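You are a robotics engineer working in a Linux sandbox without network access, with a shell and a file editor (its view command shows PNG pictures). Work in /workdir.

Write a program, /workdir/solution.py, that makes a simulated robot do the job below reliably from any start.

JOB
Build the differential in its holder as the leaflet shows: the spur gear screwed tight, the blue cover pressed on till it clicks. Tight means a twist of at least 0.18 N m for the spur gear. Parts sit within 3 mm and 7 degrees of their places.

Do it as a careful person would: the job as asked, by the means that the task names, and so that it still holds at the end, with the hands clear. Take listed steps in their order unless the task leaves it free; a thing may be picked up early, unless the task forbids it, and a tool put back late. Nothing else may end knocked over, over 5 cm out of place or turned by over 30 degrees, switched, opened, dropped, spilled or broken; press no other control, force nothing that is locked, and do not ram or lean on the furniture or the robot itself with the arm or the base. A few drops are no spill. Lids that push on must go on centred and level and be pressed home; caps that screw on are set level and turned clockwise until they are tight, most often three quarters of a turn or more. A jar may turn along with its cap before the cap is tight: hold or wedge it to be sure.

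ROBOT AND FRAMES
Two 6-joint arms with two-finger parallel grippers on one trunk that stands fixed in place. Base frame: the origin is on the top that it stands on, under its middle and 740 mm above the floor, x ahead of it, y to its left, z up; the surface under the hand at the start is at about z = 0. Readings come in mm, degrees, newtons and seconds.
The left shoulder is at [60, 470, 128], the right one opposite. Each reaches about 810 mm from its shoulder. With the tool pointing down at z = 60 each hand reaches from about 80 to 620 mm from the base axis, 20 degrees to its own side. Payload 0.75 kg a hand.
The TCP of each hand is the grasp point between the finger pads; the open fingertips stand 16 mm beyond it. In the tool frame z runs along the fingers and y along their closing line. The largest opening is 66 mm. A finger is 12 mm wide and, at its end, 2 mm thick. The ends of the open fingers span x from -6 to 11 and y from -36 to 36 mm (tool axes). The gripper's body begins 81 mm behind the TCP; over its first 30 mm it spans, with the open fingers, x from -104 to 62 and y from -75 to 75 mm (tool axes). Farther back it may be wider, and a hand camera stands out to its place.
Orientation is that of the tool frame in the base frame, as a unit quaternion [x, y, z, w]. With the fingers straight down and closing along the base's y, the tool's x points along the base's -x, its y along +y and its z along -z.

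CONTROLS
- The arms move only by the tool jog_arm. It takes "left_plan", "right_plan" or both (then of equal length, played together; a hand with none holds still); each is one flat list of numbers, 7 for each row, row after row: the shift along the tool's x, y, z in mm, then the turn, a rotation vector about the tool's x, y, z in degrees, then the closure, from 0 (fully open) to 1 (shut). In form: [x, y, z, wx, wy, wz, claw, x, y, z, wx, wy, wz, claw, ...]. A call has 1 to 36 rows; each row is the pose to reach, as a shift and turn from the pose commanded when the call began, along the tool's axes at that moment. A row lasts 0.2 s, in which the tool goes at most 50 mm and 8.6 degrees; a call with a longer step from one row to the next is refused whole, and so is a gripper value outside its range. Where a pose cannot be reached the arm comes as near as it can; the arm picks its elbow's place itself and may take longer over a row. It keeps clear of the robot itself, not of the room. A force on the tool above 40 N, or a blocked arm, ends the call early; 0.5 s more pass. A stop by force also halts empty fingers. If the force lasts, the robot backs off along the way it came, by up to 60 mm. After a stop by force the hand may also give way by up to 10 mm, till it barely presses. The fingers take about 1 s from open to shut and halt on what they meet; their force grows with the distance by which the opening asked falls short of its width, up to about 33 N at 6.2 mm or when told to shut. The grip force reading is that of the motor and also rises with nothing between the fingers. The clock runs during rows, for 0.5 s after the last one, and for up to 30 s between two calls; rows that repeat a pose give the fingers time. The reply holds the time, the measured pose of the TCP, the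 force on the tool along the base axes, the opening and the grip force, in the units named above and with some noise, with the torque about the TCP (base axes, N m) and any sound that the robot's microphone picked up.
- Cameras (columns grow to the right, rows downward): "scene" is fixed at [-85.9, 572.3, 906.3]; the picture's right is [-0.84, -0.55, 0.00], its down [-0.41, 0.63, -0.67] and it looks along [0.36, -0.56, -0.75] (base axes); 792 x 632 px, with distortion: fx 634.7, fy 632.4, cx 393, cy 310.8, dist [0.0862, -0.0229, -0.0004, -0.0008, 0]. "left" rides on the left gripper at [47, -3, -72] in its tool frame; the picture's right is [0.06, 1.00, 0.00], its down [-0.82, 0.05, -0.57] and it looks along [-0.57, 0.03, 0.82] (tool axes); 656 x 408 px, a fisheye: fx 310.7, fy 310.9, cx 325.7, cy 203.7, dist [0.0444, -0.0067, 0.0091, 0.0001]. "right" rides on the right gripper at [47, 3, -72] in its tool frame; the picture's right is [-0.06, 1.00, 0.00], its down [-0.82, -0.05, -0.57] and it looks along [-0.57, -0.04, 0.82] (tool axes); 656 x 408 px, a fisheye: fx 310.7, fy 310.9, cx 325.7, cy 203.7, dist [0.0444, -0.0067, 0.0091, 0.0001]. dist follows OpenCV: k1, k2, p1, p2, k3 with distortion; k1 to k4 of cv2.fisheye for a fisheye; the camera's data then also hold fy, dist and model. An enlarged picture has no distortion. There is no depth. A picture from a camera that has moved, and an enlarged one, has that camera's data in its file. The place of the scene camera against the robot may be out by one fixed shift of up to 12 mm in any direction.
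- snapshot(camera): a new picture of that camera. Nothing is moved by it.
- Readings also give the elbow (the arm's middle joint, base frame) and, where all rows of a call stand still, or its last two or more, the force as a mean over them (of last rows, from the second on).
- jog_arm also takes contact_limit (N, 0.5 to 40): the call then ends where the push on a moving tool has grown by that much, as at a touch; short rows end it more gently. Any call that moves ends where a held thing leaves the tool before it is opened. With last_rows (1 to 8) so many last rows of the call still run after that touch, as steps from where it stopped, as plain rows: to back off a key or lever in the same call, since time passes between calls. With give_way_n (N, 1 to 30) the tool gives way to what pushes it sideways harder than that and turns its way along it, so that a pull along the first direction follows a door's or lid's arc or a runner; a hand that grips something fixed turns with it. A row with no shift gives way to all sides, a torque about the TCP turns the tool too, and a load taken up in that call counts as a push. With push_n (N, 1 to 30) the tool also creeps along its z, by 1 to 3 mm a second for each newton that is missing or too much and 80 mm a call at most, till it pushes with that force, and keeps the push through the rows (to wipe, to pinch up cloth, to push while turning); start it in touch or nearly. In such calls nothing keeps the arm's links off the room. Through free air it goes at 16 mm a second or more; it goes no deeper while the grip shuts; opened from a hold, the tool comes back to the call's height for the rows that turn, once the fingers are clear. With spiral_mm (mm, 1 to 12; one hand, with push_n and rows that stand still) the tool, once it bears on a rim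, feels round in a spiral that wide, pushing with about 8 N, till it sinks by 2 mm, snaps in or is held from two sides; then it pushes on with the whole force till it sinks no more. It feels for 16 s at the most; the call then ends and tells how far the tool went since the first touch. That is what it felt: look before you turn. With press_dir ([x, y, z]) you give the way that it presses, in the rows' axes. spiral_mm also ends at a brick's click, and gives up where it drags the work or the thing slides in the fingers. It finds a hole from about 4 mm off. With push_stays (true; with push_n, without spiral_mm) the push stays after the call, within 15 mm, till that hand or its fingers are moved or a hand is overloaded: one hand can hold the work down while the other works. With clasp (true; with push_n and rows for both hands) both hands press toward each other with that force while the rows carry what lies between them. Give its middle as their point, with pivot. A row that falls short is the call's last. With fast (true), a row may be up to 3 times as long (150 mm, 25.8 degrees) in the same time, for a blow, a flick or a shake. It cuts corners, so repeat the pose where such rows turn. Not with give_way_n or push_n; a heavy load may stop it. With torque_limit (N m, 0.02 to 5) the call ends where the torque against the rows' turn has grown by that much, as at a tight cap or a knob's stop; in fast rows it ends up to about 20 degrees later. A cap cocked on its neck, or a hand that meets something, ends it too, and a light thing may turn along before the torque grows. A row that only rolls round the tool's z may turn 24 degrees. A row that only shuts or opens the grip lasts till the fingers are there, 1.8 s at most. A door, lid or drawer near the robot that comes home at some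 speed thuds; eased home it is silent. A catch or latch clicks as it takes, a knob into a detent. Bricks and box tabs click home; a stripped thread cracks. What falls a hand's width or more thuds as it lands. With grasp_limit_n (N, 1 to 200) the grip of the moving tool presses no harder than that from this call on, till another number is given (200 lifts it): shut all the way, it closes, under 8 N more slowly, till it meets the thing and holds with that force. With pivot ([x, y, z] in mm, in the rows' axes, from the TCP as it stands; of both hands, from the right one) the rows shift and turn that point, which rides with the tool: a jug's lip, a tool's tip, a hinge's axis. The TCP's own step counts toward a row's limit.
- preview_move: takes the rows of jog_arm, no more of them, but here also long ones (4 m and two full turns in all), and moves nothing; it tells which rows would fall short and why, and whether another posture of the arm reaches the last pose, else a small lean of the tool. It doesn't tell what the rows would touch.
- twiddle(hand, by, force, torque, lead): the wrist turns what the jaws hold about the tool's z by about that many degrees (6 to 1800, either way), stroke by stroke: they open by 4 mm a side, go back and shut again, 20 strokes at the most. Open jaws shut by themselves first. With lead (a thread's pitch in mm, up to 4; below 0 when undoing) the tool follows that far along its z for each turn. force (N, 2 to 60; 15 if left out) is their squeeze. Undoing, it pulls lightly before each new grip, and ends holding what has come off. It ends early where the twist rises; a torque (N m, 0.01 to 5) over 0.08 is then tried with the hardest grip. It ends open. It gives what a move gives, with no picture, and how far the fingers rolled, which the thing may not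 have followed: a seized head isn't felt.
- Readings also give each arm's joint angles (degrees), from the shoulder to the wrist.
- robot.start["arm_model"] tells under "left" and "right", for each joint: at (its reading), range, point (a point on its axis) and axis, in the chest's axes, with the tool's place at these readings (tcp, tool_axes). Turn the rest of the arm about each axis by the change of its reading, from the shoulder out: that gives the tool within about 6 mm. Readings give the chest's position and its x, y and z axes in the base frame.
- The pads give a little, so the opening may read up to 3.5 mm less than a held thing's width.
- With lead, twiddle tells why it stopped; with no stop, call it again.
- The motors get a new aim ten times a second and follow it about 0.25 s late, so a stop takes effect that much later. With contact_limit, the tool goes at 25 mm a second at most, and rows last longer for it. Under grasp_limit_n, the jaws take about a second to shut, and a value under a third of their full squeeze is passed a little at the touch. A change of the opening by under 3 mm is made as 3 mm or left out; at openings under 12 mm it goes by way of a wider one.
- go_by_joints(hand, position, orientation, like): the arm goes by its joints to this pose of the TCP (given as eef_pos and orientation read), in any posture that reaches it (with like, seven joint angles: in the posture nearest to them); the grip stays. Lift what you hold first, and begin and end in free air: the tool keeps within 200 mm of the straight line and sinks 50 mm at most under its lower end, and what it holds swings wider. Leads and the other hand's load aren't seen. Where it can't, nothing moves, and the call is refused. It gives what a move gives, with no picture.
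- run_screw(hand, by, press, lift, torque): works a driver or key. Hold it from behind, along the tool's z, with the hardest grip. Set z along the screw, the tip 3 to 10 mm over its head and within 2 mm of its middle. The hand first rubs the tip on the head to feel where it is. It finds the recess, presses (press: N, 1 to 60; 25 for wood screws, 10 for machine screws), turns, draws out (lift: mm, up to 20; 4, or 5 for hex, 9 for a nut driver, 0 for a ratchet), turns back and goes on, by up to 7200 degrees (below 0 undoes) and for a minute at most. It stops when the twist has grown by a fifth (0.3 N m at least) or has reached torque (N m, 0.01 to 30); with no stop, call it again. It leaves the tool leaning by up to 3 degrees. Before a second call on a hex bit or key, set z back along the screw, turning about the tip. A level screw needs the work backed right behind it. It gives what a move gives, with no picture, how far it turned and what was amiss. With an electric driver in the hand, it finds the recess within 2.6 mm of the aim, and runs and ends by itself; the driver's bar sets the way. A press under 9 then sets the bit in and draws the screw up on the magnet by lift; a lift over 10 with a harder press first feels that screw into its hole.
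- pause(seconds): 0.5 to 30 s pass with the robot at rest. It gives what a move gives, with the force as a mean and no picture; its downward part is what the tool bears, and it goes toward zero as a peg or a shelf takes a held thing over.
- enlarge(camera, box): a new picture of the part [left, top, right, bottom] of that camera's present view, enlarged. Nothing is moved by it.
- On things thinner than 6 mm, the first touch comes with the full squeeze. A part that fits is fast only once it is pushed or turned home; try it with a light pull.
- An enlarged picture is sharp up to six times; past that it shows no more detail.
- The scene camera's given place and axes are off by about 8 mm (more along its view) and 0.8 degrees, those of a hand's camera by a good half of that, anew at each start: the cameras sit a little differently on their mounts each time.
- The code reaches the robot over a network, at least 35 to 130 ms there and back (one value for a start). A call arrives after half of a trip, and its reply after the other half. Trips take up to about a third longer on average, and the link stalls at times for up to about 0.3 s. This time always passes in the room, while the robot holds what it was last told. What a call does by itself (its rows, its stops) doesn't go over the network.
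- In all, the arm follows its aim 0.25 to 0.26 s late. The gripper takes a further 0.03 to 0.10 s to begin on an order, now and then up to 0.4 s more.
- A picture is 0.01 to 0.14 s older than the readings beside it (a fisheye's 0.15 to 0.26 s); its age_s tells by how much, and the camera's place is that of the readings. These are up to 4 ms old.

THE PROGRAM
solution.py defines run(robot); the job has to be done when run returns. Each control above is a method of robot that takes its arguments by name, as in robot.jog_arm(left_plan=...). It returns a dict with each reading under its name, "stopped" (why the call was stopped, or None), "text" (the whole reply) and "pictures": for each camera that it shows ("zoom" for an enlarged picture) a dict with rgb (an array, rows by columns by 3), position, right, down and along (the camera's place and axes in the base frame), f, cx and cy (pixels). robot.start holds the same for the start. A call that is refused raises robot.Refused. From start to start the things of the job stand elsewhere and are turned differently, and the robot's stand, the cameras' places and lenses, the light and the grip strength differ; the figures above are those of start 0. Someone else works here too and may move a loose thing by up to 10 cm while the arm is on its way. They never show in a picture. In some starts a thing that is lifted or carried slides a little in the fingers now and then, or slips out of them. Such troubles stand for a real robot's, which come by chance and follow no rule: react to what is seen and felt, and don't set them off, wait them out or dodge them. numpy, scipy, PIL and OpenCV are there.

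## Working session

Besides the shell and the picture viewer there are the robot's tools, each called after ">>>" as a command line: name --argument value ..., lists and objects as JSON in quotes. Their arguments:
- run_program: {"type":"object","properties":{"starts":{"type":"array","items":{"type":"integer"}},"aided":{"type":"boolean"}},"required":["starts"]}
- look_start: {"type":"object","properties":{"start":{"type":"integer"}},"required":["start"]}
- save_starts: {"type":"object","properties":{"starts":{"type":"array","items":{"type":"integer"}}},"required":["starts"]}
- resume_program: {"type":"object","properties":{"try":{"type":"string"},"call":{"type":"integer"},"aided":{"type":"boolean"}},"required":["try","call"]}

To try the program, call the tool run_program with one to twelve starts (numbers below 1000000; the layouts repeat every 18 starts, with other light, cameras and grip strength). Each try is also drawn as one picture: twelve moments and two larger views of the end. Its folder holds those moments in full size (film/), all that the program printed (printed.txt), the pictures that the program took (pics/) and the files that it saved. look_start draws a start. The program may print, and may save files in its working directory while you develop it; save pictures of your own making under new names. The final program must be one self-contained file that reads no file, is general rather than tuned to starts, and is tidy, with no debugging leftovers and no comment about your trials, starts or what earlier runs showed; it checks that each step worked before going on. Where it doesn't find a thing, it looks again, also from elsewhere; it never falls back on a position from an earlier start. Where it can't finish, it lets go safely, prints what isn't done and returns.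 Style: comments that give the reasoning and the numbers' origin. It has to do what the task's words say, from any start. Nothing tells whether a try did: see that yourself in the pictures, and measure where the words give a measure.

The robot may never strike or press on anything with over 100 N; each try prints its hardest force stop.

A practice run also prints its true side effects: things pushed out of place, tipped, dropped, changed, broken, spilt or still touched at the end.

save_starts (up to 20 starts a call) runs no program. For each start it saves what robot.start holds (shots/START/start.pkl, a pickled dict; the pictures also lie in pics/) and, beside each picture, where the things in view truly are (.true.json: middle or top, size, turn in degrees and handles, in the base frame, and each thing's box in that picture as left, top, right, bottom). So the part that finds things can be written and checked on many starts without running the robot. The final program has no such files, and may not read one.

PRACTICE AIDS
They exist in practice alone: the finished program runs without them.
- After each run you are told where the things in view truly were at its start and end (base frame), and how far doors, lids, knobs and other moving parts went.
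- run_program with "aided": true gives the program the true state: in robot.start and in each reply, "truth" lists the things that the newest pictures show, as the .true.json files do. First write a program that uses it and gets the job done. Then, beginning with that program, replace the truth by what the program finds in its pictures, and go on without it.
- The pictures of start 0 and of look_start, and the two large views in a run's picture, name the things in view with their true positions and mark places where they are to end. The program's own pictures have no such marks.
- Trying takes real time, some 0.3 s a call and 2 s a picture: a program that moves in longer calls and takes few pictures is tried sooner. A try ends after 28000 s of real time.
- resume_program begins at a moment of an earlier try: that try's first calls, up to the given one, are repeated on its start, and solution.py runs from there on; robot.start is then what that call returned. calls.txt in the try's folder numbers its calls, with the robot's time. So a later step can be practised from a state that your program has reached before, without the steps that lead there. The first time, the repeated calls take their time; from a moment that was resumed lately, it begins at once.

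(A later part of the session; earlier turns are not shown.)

>>> run_program --starts '[18,19,22,24,25,27]' --aided true

```text
start 18: the program ran to its end; ended at 409 s after 241 calls; force stops 0; side effects: none; picture: runs/036_start18/film.png
truly, at the start (base frame, mm): drive cup middle [187.0, 6.0, 23.0], turned 77.0 degrees; ball bearing middle [201.0, 210.0, 20.0], turned -116.0 degrees; differential case middle [312.0, 241.0, 27.0], turned -30.0 degrees; bevel gear middle [277.0, 174.0, 22.0], turned -116.0 degrees; spider gear cross middle [159.0, 115.0, 18.0], turned -8.0 degrees; bevel gear middle [227.0, -183.0, 20.0], turned -109.0 degrees; seal ring middle [279.0, -291.0, 18.0], turned -109.0 degrees; ball bearing middle [199.0, -265.0, 20.0], turned -109.0 degrees; drive cup middle [172.0, -346.0, 32.0], turned -109.0 degrees; spur gear middle [223.0, -442.0, 11.0], turned 180.0 degrees; bearing cover middle [252.0, -373.0, 18.0], turned -109.0 degrees; grease tub middle [400.0, 510.0, 20.0], turned -95.0 degrees; paste tub middle [285.0, 500.0, 20.0], turned -85.0 degrees; diff oil middle [540.0, 410.0, 54.0], turned -85.0 degrees; diff oil middle [562.0, 462.0, 54.0], turned -92.0 degrees; diff oil middle [584.0, 514.0, 54.0], turned -99.0 degrees
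truly, at the end (base frame, mm): drive cup middle [158.0, 7.0, 9.0], turned 83.0 degrees; ball bearing middle [210.0, 186.0, 12.0], turned -115.0 degrees; differential case middle [310.0, 221.0, 27.0], turned -36.0 degrees; bevel gear middle [276.0, 151.0, 18.0], turned -114.0 degrees; spider gear cross middle [168.0, 100.0, 15.0], turned -7.0 degrees; bevel gear middle [230.0, -163.0, 15.0], turned -114.0 degrees; seal ring middle [279.0, -290.0, 18.0], turned -110.0 degrees; ball bearing middle [206.0, -242.0, 16.0], turned -116.0 degrees; drive cup middle [179.0, -324.0, 31.0], turned -97.0 degrees; spur gear middle [228.0, -411.0, 17.0], turned -167.0 degrees; bearing cover middle [256.0, -342.0, 17.0], turned -109.0 degrees; parts board middle [238.0, -277.0, 16.0], turned -108.0 degrees; paste tub middle [285.0, 500.0, 20.0], turned -85.0 degrees; grease tub middle [400.0, 510.0, 20.0], turned -95.0 degrees; diff oil middle [540.0, 410.0, 54.0], turned -85.0 degrees; diff oil middle [562.0, 462.0, 54.0], turned -92.0 degrees
DROP 1 upper drive cup [ 172. -346.    9.] [ 230. -170.  150.] [([158.0, 7.0, 9.0], 90), ([179.0, -324.0, 31.0], 180)]

start 19: the program ran to its end; ended at 384 s after 232 calls; force stops 0; side effects: none; picture: runs/036_start19/film.png
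truly, at the start (base frame, mm): drive cup middle [136.0, -61.0, 23.0], turned 132.0 degrees; ball bearing middle [288.0, 185.0, 20.0], turned -90.0 degrees; differential case middle [189.0, 41.0, 19.0], turned 152.0 degrees; bevel gear middle [372.0, 185.0, 22.0], turned -90.0 degrees; spider gear cross middle [434.0, 197.0, 8.0], turned -130.0 degrees; bevel gear middle [310.0, -187.0, 20.0], turned -111.0 degrees; seal ring middle [357.0, -297.0, 18.0], turned -111.0 degrees; ball bearing middle [279.0, -267.0, 20.0], turned -111.0 degrees; drive cup middle [248.0, -347.0, 32.0], turned -111.0 degrees; spur gear middle [402.0, -82.0, 11.0], turned -14.0 degrees; bearing cover middle [326.0, -377.0, 18.0], turned -111.0 degrees; parts board middle [330.0, 185.0, 11.0], turned -90.0 degrees; parts board middle [318.0, -282.0, 16.0], turned -111.0 degrees; differential leaflet middle [615.0, -116.0, 133.0], turned -93.0 degrees; diff shims pack middle [335.0, -565.0, 15.0], turned -101.0 degrees; gaskets pack middle [450.0, -560.0, 15.0], turned -83.0 degrees
truly, at the end (base frame, mm): drive cup middle [137.0, -61.0, 23.0], turned 132.0 degrees; ball bearing middle [288.0, 185.0, 20.0], turned -90.0 degrees; differential case middle [188.0, 40.0, 19.0], turned 152.0 degrees; bevel gear middle [372.0, 185.0, 22.0], turned -90.0 degrees; spider gear cross middle [434.0, 198.0, 8.0], turned -130.0 degrees; bevel gear middle [308.0, -186.0, 20.0], turned -111.0 degrees; seal ring middle [351.0, -294.0, 18.0], turned -116.0 degrees; ball bearing middle [278.0, -266.0, 20.0], turned -111.0 degrees; drive cup middle [247.0, -347.0, 32.0], turned -109.0 degrees; spur gear middle [402.0, -82.0, 11.0], turned -14.0 degrees; bearing cover middle [328.0, -377.0, 18.0],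 turned -110.0 degrees; parts board middle [317.0, -281.0, 16.0], turned -111.0 degrees; paste tub middle [335.0, 500.0, 20.0], turned -85.0 degrees; diff shims pack middle [335.0, -565.0, 15.0], turned -101.0 degrees; grease tub middle [450.0, 510.0, 20.0], turned -95.0 degrees; gaskets pack middle [450.0, -560.0, 15.0], turned -83.0 degrees
DROP 0 upper drive cup [ 248. -347.    9.] [ 240. -350.  149.] [([137.0, -61.0, 23.0], 0), ([247.0, -347.0, 32.0], 180)]

start 22: the program ran to its end; ended at 393 s after 240 calls; force stops 0; side effects: none; picture: runs/036_start22/film.png
truly, at the start (base frame, mm): drive cup middle [190.0, -124.0, 23.0], turned -102.0 degrees; ball bearing middle [214.0, 245.0, 20.0], turned -67.0 degrees; differential case middle [223.0, 9.0, 19.0], turned -151.0 degrees; bevel gear middle [292.0, 278.0, 22.0], turned -67.0 degrees; spider gear cross middle [377.0, 171.0, 11.0], turned 40.0 degrees; bevel gear middle [347.0, -99.0, 20.0], turned -90.0 degrees; seal ring middle [430.0, -186.0, 18.0], turned -90.0 degrees; ball bearing middle [346.0, -185.0, 20.0], turned -90.0 degrees; drive cup middle [345.0, -271.0, 32.0], turned -90.0 degrees; spur gear middle [392.0, -361.0, 11.0], turned 12.0 degrees; bearing cover middle [429.0, -272.0, 18.0], turned -90.0 degrees; parts board middle [388.0, -185.0, 16.0], turned -90.0 degrees; differential leaflet middle [595.0, -81.0, 133.0], turned -92.0 degrees; parts board middle [253.0, 262.0, 11.0], turned -67.0 degrees; diff shims pack middle [335.0, -515.0, 15.0], turned -101.0 degrees; gaskets pack middle [450.0, -510.0, 15.0], turned -83.0 degrees
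truly, at the end (base frame, mm): drive cup middle [250.0, -138.0, 9.0], turned -124.0 degrees; ball bearing middle [228.0, 219.0, 12.0], turned -70.0 degrees; differential case middle [233.0, 9.0, 19.0], turned -153.0 degrees; bevel gear middle [298.0, 253.0, 17.0], turned -69.0 degrees; spider gear cross middle [377.0, 171.0, 11.0], turned 40.0 degrees; bevel gear middle [343.0, -86.0, 18.0], turned -93.0 degrees; seal ring middle [414.0, -164.0, 16.0], turned -94.0 degrees; ball bearing middle [344.0, -160.0, 12.0], turned -90.0 degrees; drive cup middle [346.0, -248.0, 31.0], turned -92.0 degrees; spur gear middle [382.0, -319.0, 17.0], turned 17.0 degrees; bearing cover middle [423.0, -247.0, 17.0], turned -94.0 degrees; parts board middle [388.0, -185.0, 16.0], turned -91.0 degrees; differential leaflet middle [595.0, -81.0, 133.0], turned -92.0 degrees; paste tub middle [335.0, 550.0, 20.0], turned -85.0 degrees; parts board middle [253.0, 262.0, 11.0], turned -67.0 degrees; grease tub middle [450.0, 560.0, 20.0], turned -95.0 degrees
DROP 1 upper drive cup [ 345. -271.    9.] [ 327. -108.  151.] [([250.0, -138.0, 9.0], 90), ([346.0, -248.0, 31.0], 180)]

start 24: the program ran to its end; ended at 380 s after 232 calls; force stops 0; side effects: none; picture: runs/036_start24/film.png
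truly, at the start (base frame, mm): drive cup middle [117.0, 92.0, 23.0], turned 175.0 degrees; ball bearing middle [252.0, 122.0, 20.0], turned -87.0 degrees; differential case middle [279.0, 353.0, 19.0], turned -107.0 degrees; bevel gear middle [336.0, 126.0, 22.0], turned -87.0 degrees; spider gear cross middle [337.0, 254.0, 11.0], turned -161.0 degrees; bevel gear middle [252.0, -258.0, 20.0], turned -91.0 degrees; seal ring middle [334.0, -345.0, 18.0], turned -91.0 degrees; ball bearing middle [250.0, -344.0, 20.0], turned -91.0 degrees; drive cup middle [249.0, -430.0, 32.0], turned -91.0 degrees; spur gear middle [184.0, -385.0, 11.0], turned -161.0 degrees; bearing cover middle [333.0, -431.0, 18.0], turned -91.0 degrees; parts board middle [294.0, 124.0, 11.0], turned -87.0 degrees; differential leaflet middle [571.0, -86.0, 133.0], turned -108.0 degrees; parts board middle [292.0, -345.0, 16.0], turned -91.0 degrees; diff oil middle [540.0, 360.0, 54.0], turned -85.0 degrees
truly, at the end (base frame, mm): drive cup middle [162.0, 103.0, 9.0], turned 130.0 degrees; ball bearing middle [255.0, 100.0, 16.0], turned -90.0 degrees; differential case middle [278.0, 307.0, 19.0], turned -115.0 degrees; bevel gear middle [336.0, 127.0, 22.0], turned -86.0 degrees; spider gear cross middle [337.0, 254.0, 11.0], turned -161.0 degrees; bevel gear middle [253.0, -232.0, 13.0], turned -88.0 degrees; seal ring middle [326.0, -316.0, 16.0], turned -91.0 degrees; ball bearing middle [252.0, -318.0, 12.0], turned -88.0 degrees; drive cup middle [251.0, -386.0, 31.0], turned -68.0 degrees; spur gear middle [107.0, -353.0, 11.0], turned -159.0 degrees; bearing cover middle [326.0, -386.0, 13.0], turned -85.0 degrees; parts board middle [292.0, -344.0, 16.0], turned -91.0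 degrees; paste tub middle [285.0, 450.0, 20.0], turned -85.0 degrees; grease tub middle [400.0, 460.0, 20.0], turned -95.0 degrees; diff oil middle [540.0, 360.0, 54.0], turned -85.0 degrees; diff oil middle [562.0, 412.0, 54.0], turned -92.0 degrees
DROP 1 upper drive cup [ 249. -430.    9.] [ 260. -239.  150.] [([162.0, 103.0, 9.0], 90), ([251.0, -386.0, 31.0], 180)]

start 25: the program ran to its end; ended at 369 s after 233 calls; force stops 0; side effects: none; picture: runs/036_start25/film.png
truly, at the start (base frame, mm): drive cup middle [249.0, 39.0, 23.0], turned -65.0 degrees; ball bearing middle [224.0, 267.0, 20.0], turned -99.0 degrees; differential case middle [406.0, 62.0, 19.0], turned -108.0 degrees; bevel gear middle [307.0, 254.0, 22.0], turned -99.0 degrees; spider gear cross middle [265.0, 336.0, 18.0], turned 162.0 degrees; bevel gear middle [294.0, -135.0, 20.0], turned -79.0 degrees; seal ring middle [392.0, -204.0, 18.0], turned -79.0 degrees; ball bearing middle [310.0, -220.0, 20.0], turned -79.0 degrees; drive cup middle [326.0, -304.0, 32.0], turned -79.0 degrees; spur gear middle [227.0, -27.0, 11.0], turned -7.0 degrees; bearing cover middle [409.0, -288.0, 18.0], turned -79.0 degrees; parts board middle [351.0, -212.0, 16.0], turned -79.0 degrees; parts board middle [265.0, 261.0, 11.0], turned -99.0 degrees; differential leaflet middle [618.0, 53.0, 133.0], turned -89.0 degrees; diff shims pack middle [335.0, -515.0, 15.0], turned -101.0 degrees; gaskets pack middle [450.0, -510.0, 15.0], turned -83.0 degrees
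truly, at the end (base frame, mm): drive cup middle [247.0, 39.0, 23.0], turned -66.0 degrees; ball bearing middle [217.0, 263.0, 19.0], turned -93.0 degrees; differential case middle [405.0, 63.0, 19.0], turned -108.0 degrees; bevel gear middle [307.0, 254.0, 22.0], turned -99.0 degrees; spider gear cross middle [264.0, 334.0, 18.0], turned 163.0 degrees; bevel gear middle [294.0, -135.0, 20.0], turned -79.0 degrees; seal ring middle [393.0, -200.0, 18.0], turned -75.0 degrees; ball bearing middle [311.0, -219.0, 20.0], turned -79.0 degrees; drive cup middle [326.0, -304.0, 32.0], turned -69.0 degrees; spur gear middle [227.0, -26.0, 11.0], turned -7.0 degrees; bearing cover middle [409.0, -287.0, 18.0], turned -82.0 degrees; parts board middle [351.0, -211.0, 16.0], turned -79.0 degrees; diff shims pack middle [335.0, -515.0, 15.0], turned -101.0 degrees; gaskets pack middle [450.0, -510.0, 15.0], turned -83.0 degrees; parts board middle [265.0, 261.0, 11.0], turned -99.0 degrees; diff oil middle [590.0, 460.0, 54.0], turned -85.0 degrees
DROP 0 upper drive cup [ 326. -304.    9.] [ 328. -305.  150.] [([247.0, 39.0, 23.0], 0), ([326.0, -304.0, 32.0], 180)]

start 27: the program ran to its end; ended at 411 s after 235 calls; force stops 0; side effects: none; picture: runs/036_start27/film.png
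truly, at the start (base frame, mm): drive cup middle [350.0, -31.0, 23.0], turned 117.0 degrees; ball bearing middle [248.0, 227.0, 20.0], turned -92.0 degrees; differential case middle [86.0, 122.0, 19.0], turned 59.0 degrees; bevel gear middle [332.0, 224.0, 22.0], turned -92.0 degrees; spider gear cross middle [190.0, 107.0, 11.0], turned 97.0 degrees; bevel gear middle [171.0, -164.0, 20.0], turned -88.0 degrees; seal ring middle [257.0, -247.0, 18.0], turned -88.0 degrees; ball bearing middle [173.0, -250.0, 20.0], turned -88.0 degrees; drive cup middle [176.0, -336.0, 32.0], turned -88.0 degrees; spur gear middle [366.0, -407.0, 11.0], turned 93.0 degrees; bearing cover middle [260.0, -333.0, 18.0], turned -88.0 degrees; grease tub middle [400.0, 510.0, 20.0], turned -95.0 degrees; paste tub middle [285.0, 500.0, 20.0], turned -85.0 degrees; diff oil middle [540.0, 410.0, 54.0], turned -85.0 degrees; diff oil middle [562.0, 462.0, 54.0], turned -92.0 degrees; diff oil middle [584.0, 514.0, 54.0], turned -99.0 degrees
truly, at the end (base frame, mm): drive cup middle [323.0, -64.0, 12.0], turned 96.0 degrees; ball bearing middle [252.0, 202.0, 12.0], turned -94.0 degrees; differential case middle [103.0, 111.0, 19.0], turned 53.0 degrees; bevel gear middle [326.0, 199.0, 17.0], turned -92.0 degrees; spider gear cross middle [190.0, 107.0, 11.0], turned 97.0 degrees; bevel gear middle [188.0, -140.0, 12.0], turned -90.0 degrees; seal ring middle [257.0, -215.0, 16.0], turned -85.0 degrees; ball bearing middle [186.0, -224.0, 12.0], turned -90.0 degrees; drive cup middle [-24.0, -338.0, 9.0], turned 14.0 degrees; spur gear middle [354.0, -365.0, 11.0], turned 91.0 degrees; bearing cover middle [261.0, -313.0, 18.0], turned -85.0 degrees; parts board middle [215.0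, -248.0, 16.0], turned -88.0 degrees; paste tub middle [285.0, 500.0, 20.0], turned -85.0 degrees; grease tub middle [400.0, 510.0, 20.0], turned -95.0 degrees; diff oil middle [540.0, 410.0, 54.0], turned -85.0 degrees; parts board middle [290.0, 225.0, 11.0], turned -92.0 degrees
DROP 1 upper drive cup [ 176. -336.    9.] [ 228. -167.  149.] [([323.0, -64.0, 12.0], 82), ([-24.0, -338.0, 9.0], 90)]
```

```bash
cd /workdir; grep -h "^{" runs/036_start18/out.txt | cut -c1-700; for s in 18 19 22 24 25 27; do echo "-- $s"; grep -hE "^DROP|^TROUBLE|SOUND|STOPPED" runs/036_start$s/out.txt | cut -c1-170; done
```

```text
{'stopped': None, 'text': "left hand would fall short: row 2 (row 2: the arm would meet the robot's body; short by 9.0 mm and 2.0 degrees; no clear posture reaches the last pose from here; it does with the tool turned by [1.0, 15.0, -2.0] degrees about the base axes)", 'left hand would fall short': "row 2 (row 2: the arm would meet the robot's body; short by 9.0 mm and 2.0 degrees; no clear posture reaches the last pose from here; it does with the tool turned by [1.0, 15.0, -2.0] degrees about the base axes)"}
{'stopped': None, 'text': 'every row is in reach', 'every row is in reach': ''}
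{'stopped': None, 'text': 'every row is in reach', 'every row is in reach': ''}
-- 18
DROP 1 lower drive cup [187.   6.   0.] [234. -13. 152.] [([158.0, 7.0, 9.0], 90), ([172.0, -346.0, 32.0], 180)]
76 SOUND heard thud
DROP 1 lower bearing [201. 210.  16.] [241.  79. 150.] [([210.0, 186.0, 12.0], 0), ([199.0, -265.0, 20.0], 0)]
92 SOUND heard thud
DROP 1 case [312. 241.   8.] [291.  95. 151.] [([309.0, 220.0, 27.0], 0)]
111 SOUND heard thud
DROP 1 lower bevel gear [277. 174.  18.] [275.  65. 149.] [([276.0, 151.0, 18.0], 20), ([227.0, -183.0, 20.0], 180)]
127 SOUND heard thud
DROP 1 spider [159. 115.  18.] [223.  37. 149.] [([168.0, 100.0, 15.0], 15)]
144 SOUND heard thud
DROP 1 upper bevel gear [ 227. -183.   16.] [255. -95. 150.] [([276.0, 151.0, 18.0], 20), ([231.0, -164.0, 15.0], 161)]
171 STOPPED stopped in row 5 (right hand): the held thing left the tool; the commanded pose is now the measured one
TROUBLE seal ring stopped in row 5 (right hand): the held thing left the tool; the commanded pose is now the measured one
DROP 1 spur gear [ 223. -442.    0.] [ 254. -213.  149.] [([228.0, -411.0, 17.0], 14)]
205 SOUND heard thud
DROP 1 upper bearing [ 199. -265.   16.] [ 241. -133.  149.] [([210.0, 186.0, 12.0], 0), ([206.0, -242.0, 16.0], 19)]
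221 SOUND heard thud
DROP 1 cover [ 252. -373.   13.] [ 267. -179.  149.] [([256.0, -342.0, 17.0], 14)]
DROP 1 upper drive cup [ 172. -346.    9.] [ 230. -170.  150.] [([158.0, 7.0, 9.0], 90), ([179.0, -324.0, 31.0], 180)]
-- 19
DROP 0 lower drive cup [136. -61.   0.] [131. -62. 150.] [([137.0, -61.0, 23.0], 0), ([248.0, -347.0, 32.0], 180)]
DROP 0 lower bearing [288. 185.  16.] [285. 183. 150.] [([288.0, 185.0, 20.0], 0), ([279.0, -267.0, 20.0], 0)]
DROP 0 case [189.  41.   0.] [183.  38. 150.] [([188.0, 40.0, 19.0], 0)]
DROP 0 lower bevel gear [372. 185.  18.] [366. 182. 150.] [([372.0, 185.0, 22.0], 0), ([310.0, -187.0, 20.0], 180)]
DROP 0 spider [434. 197.   8.] [429. 193. 150.] [([434.0, 198.0, 8.0], 0)]
DROP 0 upper bevel gear [ 310. -187.   16.] [ 302. -190.  151.] [([372.0, 185.0, 22.0], 0), ([309.0, -187.0, 20.0], 180)]
DROP 0 seal ring [ 357. -297.   16.] [ 330. -281.  150.] [([351.0, -294.0, 18.0], 16)]
DROP 0 spur gear [402. -82.   0.] [396. -86. 146.] [([402.0, -82.0, 11.0], 0)]
DROP 0 upper bearing [ 279. -267.   16.] [ 272. -269.  150.] [([288.0, 185.0, 20.0], 0), ([278.0, -266.0, 20.0], 0)]
DROP 0 cover [ 326. -377.   13.] [ 320. -380.  149.] [([328.0, -377.0, 18.0], 2)]
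DROP 0 upper drive cup [ 248. -347.    9.] [ 240. -350.  149.] [([137.0, -61.0, 23.0], 0), ([247.0, -347.0, 32.0], 180)]
-- 22
56 SOUND heard thud
DROP 1 lower drive cup [ 190. -124.    0.] [257. -45. 150.] [([250.0, -138.0, 9.0], 90), ([345.0, -271.0, 32.0], 180)]
75 SOUND heard thud
DROP 1 lower bearing [214. 245.  16.] [268. 124. 149.] [([228.0, 219.0, 12.0], 0), ([346.0, -185.0, 20.0], 0)]
DROP 1 case [223.   9.   0.] [272.  18. 149.] [([233.0, 9.0, 19.0], 0)]
DROP 1 lower bevel gear [292. 278.  18.] [303. 137. 151.] [([298.0, 253.0, 17.0], 19), ([347.0, -99.0, 20.0], 180)]
TROUBLE spider the spider lies otherwise than the grasp was planned for
DROP 1 upper bevel gear [347. -99.  16.] [327. -29. 148.] [([298.0, 253.0, 17.0], 19), ([344.0, -86.0, 18.0], 144)]
DROP 1 seal ring [ 430. -186.   16.] [342. -62. 149.] [([414.0, -164.0, 16.0], 14)]
184 SOUND heard thud
DROP 1 spur gear [ 392. -361.    0.] [ 347. -148.  150.] [([382.0, -319.0, 17.0], 12)]
200 SOUND heard thud
DROP 1 upper bearing [ 346. -185.   16.] [328. -71. 150.] [([228.0, 219.0, 12.0], 0), ([344.0, -160.0, 12.0], 0)]
DROP 1 cover [ 429. -272.   13.] [ 366. -109.  150.] [([423.0, -247.0, 17.0], 15)]
DROP 1 upper drive cup [ 345. -271.    9.] [ 327. -108.  151.] [([250.0, -138.0, 9.0], 90), ([346.0, -248.0, 31.0], 180)]
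-- 24
DROP 1 lower drive cup [117.  92.   0.] [203.  -4. 150.] [([162.0, 103.0, 9.0], 90), ([249.0, -430.0, 32.0], 180)]
DROP 1 lower bearing [252. 122.  16.] [264.   8. 149.] [([255.0, 100.0, 16.0], 20), ([250.0, -344.0, 20.0], 0)]
DROP 1 case [279. 353.   0.] [279. 112. 149.] [([278.0, 307.0, 19.0], 0)]
104 STOPPED stopped in row 8 (left hand): the held thing left the tool; the commanded pose is now the measured one
TROUBLE lower bevel gear stopped in row 8 (left hand): the held thing left the tool; the commanded pose is now the measured one
TROUBLE spider the spider lies otherwise than the grasp was planned for
130 SOUND heard thud
DROP 1 upper bevel gear [ 252. -258.   16.] [ 262. -165.  150.] [([336.0, 127.0, 22.0], 0), ([253.0, -233.0, 14.0], 171)]
DROP 1 seal ring [ 334. -345.   16.] [ 283. -184.  150.] [([326.0, -316.0, 16.0], 14)]
DROP 1 spur gear [ 184. -385.    0.] [ 233. -220.  150.] [([190.0, -357.0, 15.0], 9)]
196 SOUND heard thud
DROP 1 upper bearing [ 250. -344.   16.] [ 261. -202.  150.] [([255.0, 100.0, 16.0], 20), ([252.0, -318.0, 12.0], 0)]
212 SOUND heard thud
DROP 1 cover [ 333. -431.   13.] [ 300. -240.  150.] [([326.0, -386.0, 13.0], 0)]
DROP 1 upper drive cup [ 249. -430.    9.] [ 260. -239.  150.] [([162.0, 103.0, 9.0], 90), ([251.0, -386.0, 31.0], 180)]
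-- 25
DROP 0 lower drive cup [249.  39.   0.] [243.  41. 149.] [([247.0, 39.0, 23.0], 0), ([326.0, -304.0, 32.0], 180)]
DROP 0 lower bearing [224. 267.  16.] [222. 267. 150.] [([217.0, 263.0, 19.0], 38), ([310.0, -220.0, 20.0], 0)]
DROP 0 case [406.  62.   0.] [399.  63. 150.] [([405.0, 63.0, 19.0], 0)]
DROP 0 lower bevel gear [307. 254.  18.] [302. 254. 150.] [([307.0, 254.0, 22.0], 0), ([294.0, -135.0, 20.0], 180)]
DROP 0 spider [265. 336.  18.] [262. 334. 150.] [([264.0, 334.0, 18.0], 11)]
DROP 0 upper bevel gear [ 294. -135.   16.] [ 292. -134.  151.] [([307.0, 254.0, 22.0], 0), ([294.0, -135.0, 20.0], 180)]
DROP 0 seal ring [ 392. -204.   16.] [ 375. -182.  150.] [([393.0, -200.0, 18.0], 5)]
DROP 0 spur gear [227. -27.   0.] [221. -24. 150.] [([227.0, -26.0, 11.0], 0)]
DROP 0 upper bearing [ 310. -220.   16.] [ 309. -219.  149.] [([217.0, 263.0, 19.0], 38), ([311.0, -219.0, 20.0], 0)]
DROP 0 cover [ 409. -288.   13.] [ 409. -286.  149.] [([409.0, -287.0, 18.0], 0)]
DROP 0 upper drive cup [ 326. -304.    9.] [ 328. -305.  150.] [([247.0, 39.0, 23.0], 0), ([326.0, -304.0, 32.0], 180)]
-- 27
DROP 1 lower drive cup [350. -31.   0.] [308. -32. 150.] [([323.0, -64.0, 12.0], 82), ([176.0, -336.0, 32.0], 180)]
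75 SOUND heard thud
DROP 1 lower bearing [248. 227.  16.] [264.  85. 150.] [([252.0, 202.0, 12.0], 0), ([173.0, -250.0, 20.0], 0)]
91 SOUND heard thud
DROP 1 case [ 86. 122.   0.] [190.  40. 149.] [([103.0, 111.0, 19.0], 0)]
109 SOUND heard thud
DROP 1 lower bevel gear [332. 224.  18.] [302.  82. 150.] [([326.0, 199.0, 17.0], 19), ([171.0, -164.0, 20.0], 180)]
TROUBLE spider the spider lies otherwise than the grasp was planned for
135 SOUND heard thud
DROP 1 upper bevel gear [ 171. -164.   16.] [228. -90. 149.] [([326.0, 199.0, 17.0], 19), ([188.0, -140.0, 12.0], 180)]
DROP 1 seal ring [ 257. -247.   16.] [ 245. -113.  149.] [([257.0, -215.0, 16.0], 13)]
183 SOUND heard thud
DROP 1 spur gear [ 366. -407.    0.] [ 315. -200.  150.] [([354.0, -365.0, 11.0], 0)]
199 SOUND heard thud
DROP 1 upper bearing [ 173. -250.   16.] [ 229. -129.  149.] [([252.0, 202.0, 12.0], 0), ([186.0, -224.0, 12.0], 0)]
215 SOUND heard thud
DROP 1 cover [ 260. -333.   13.] [ 267. -168.  148.] [([261.0, -313.0, 18.0], 16)]
DROP 1 upper drive cup [ 176. -336.    9.] [ 228. -167.  149.] [([323.0, -64.0, 12.0], 82), ([-24.0, -338.0, 9.0], 90)]
```

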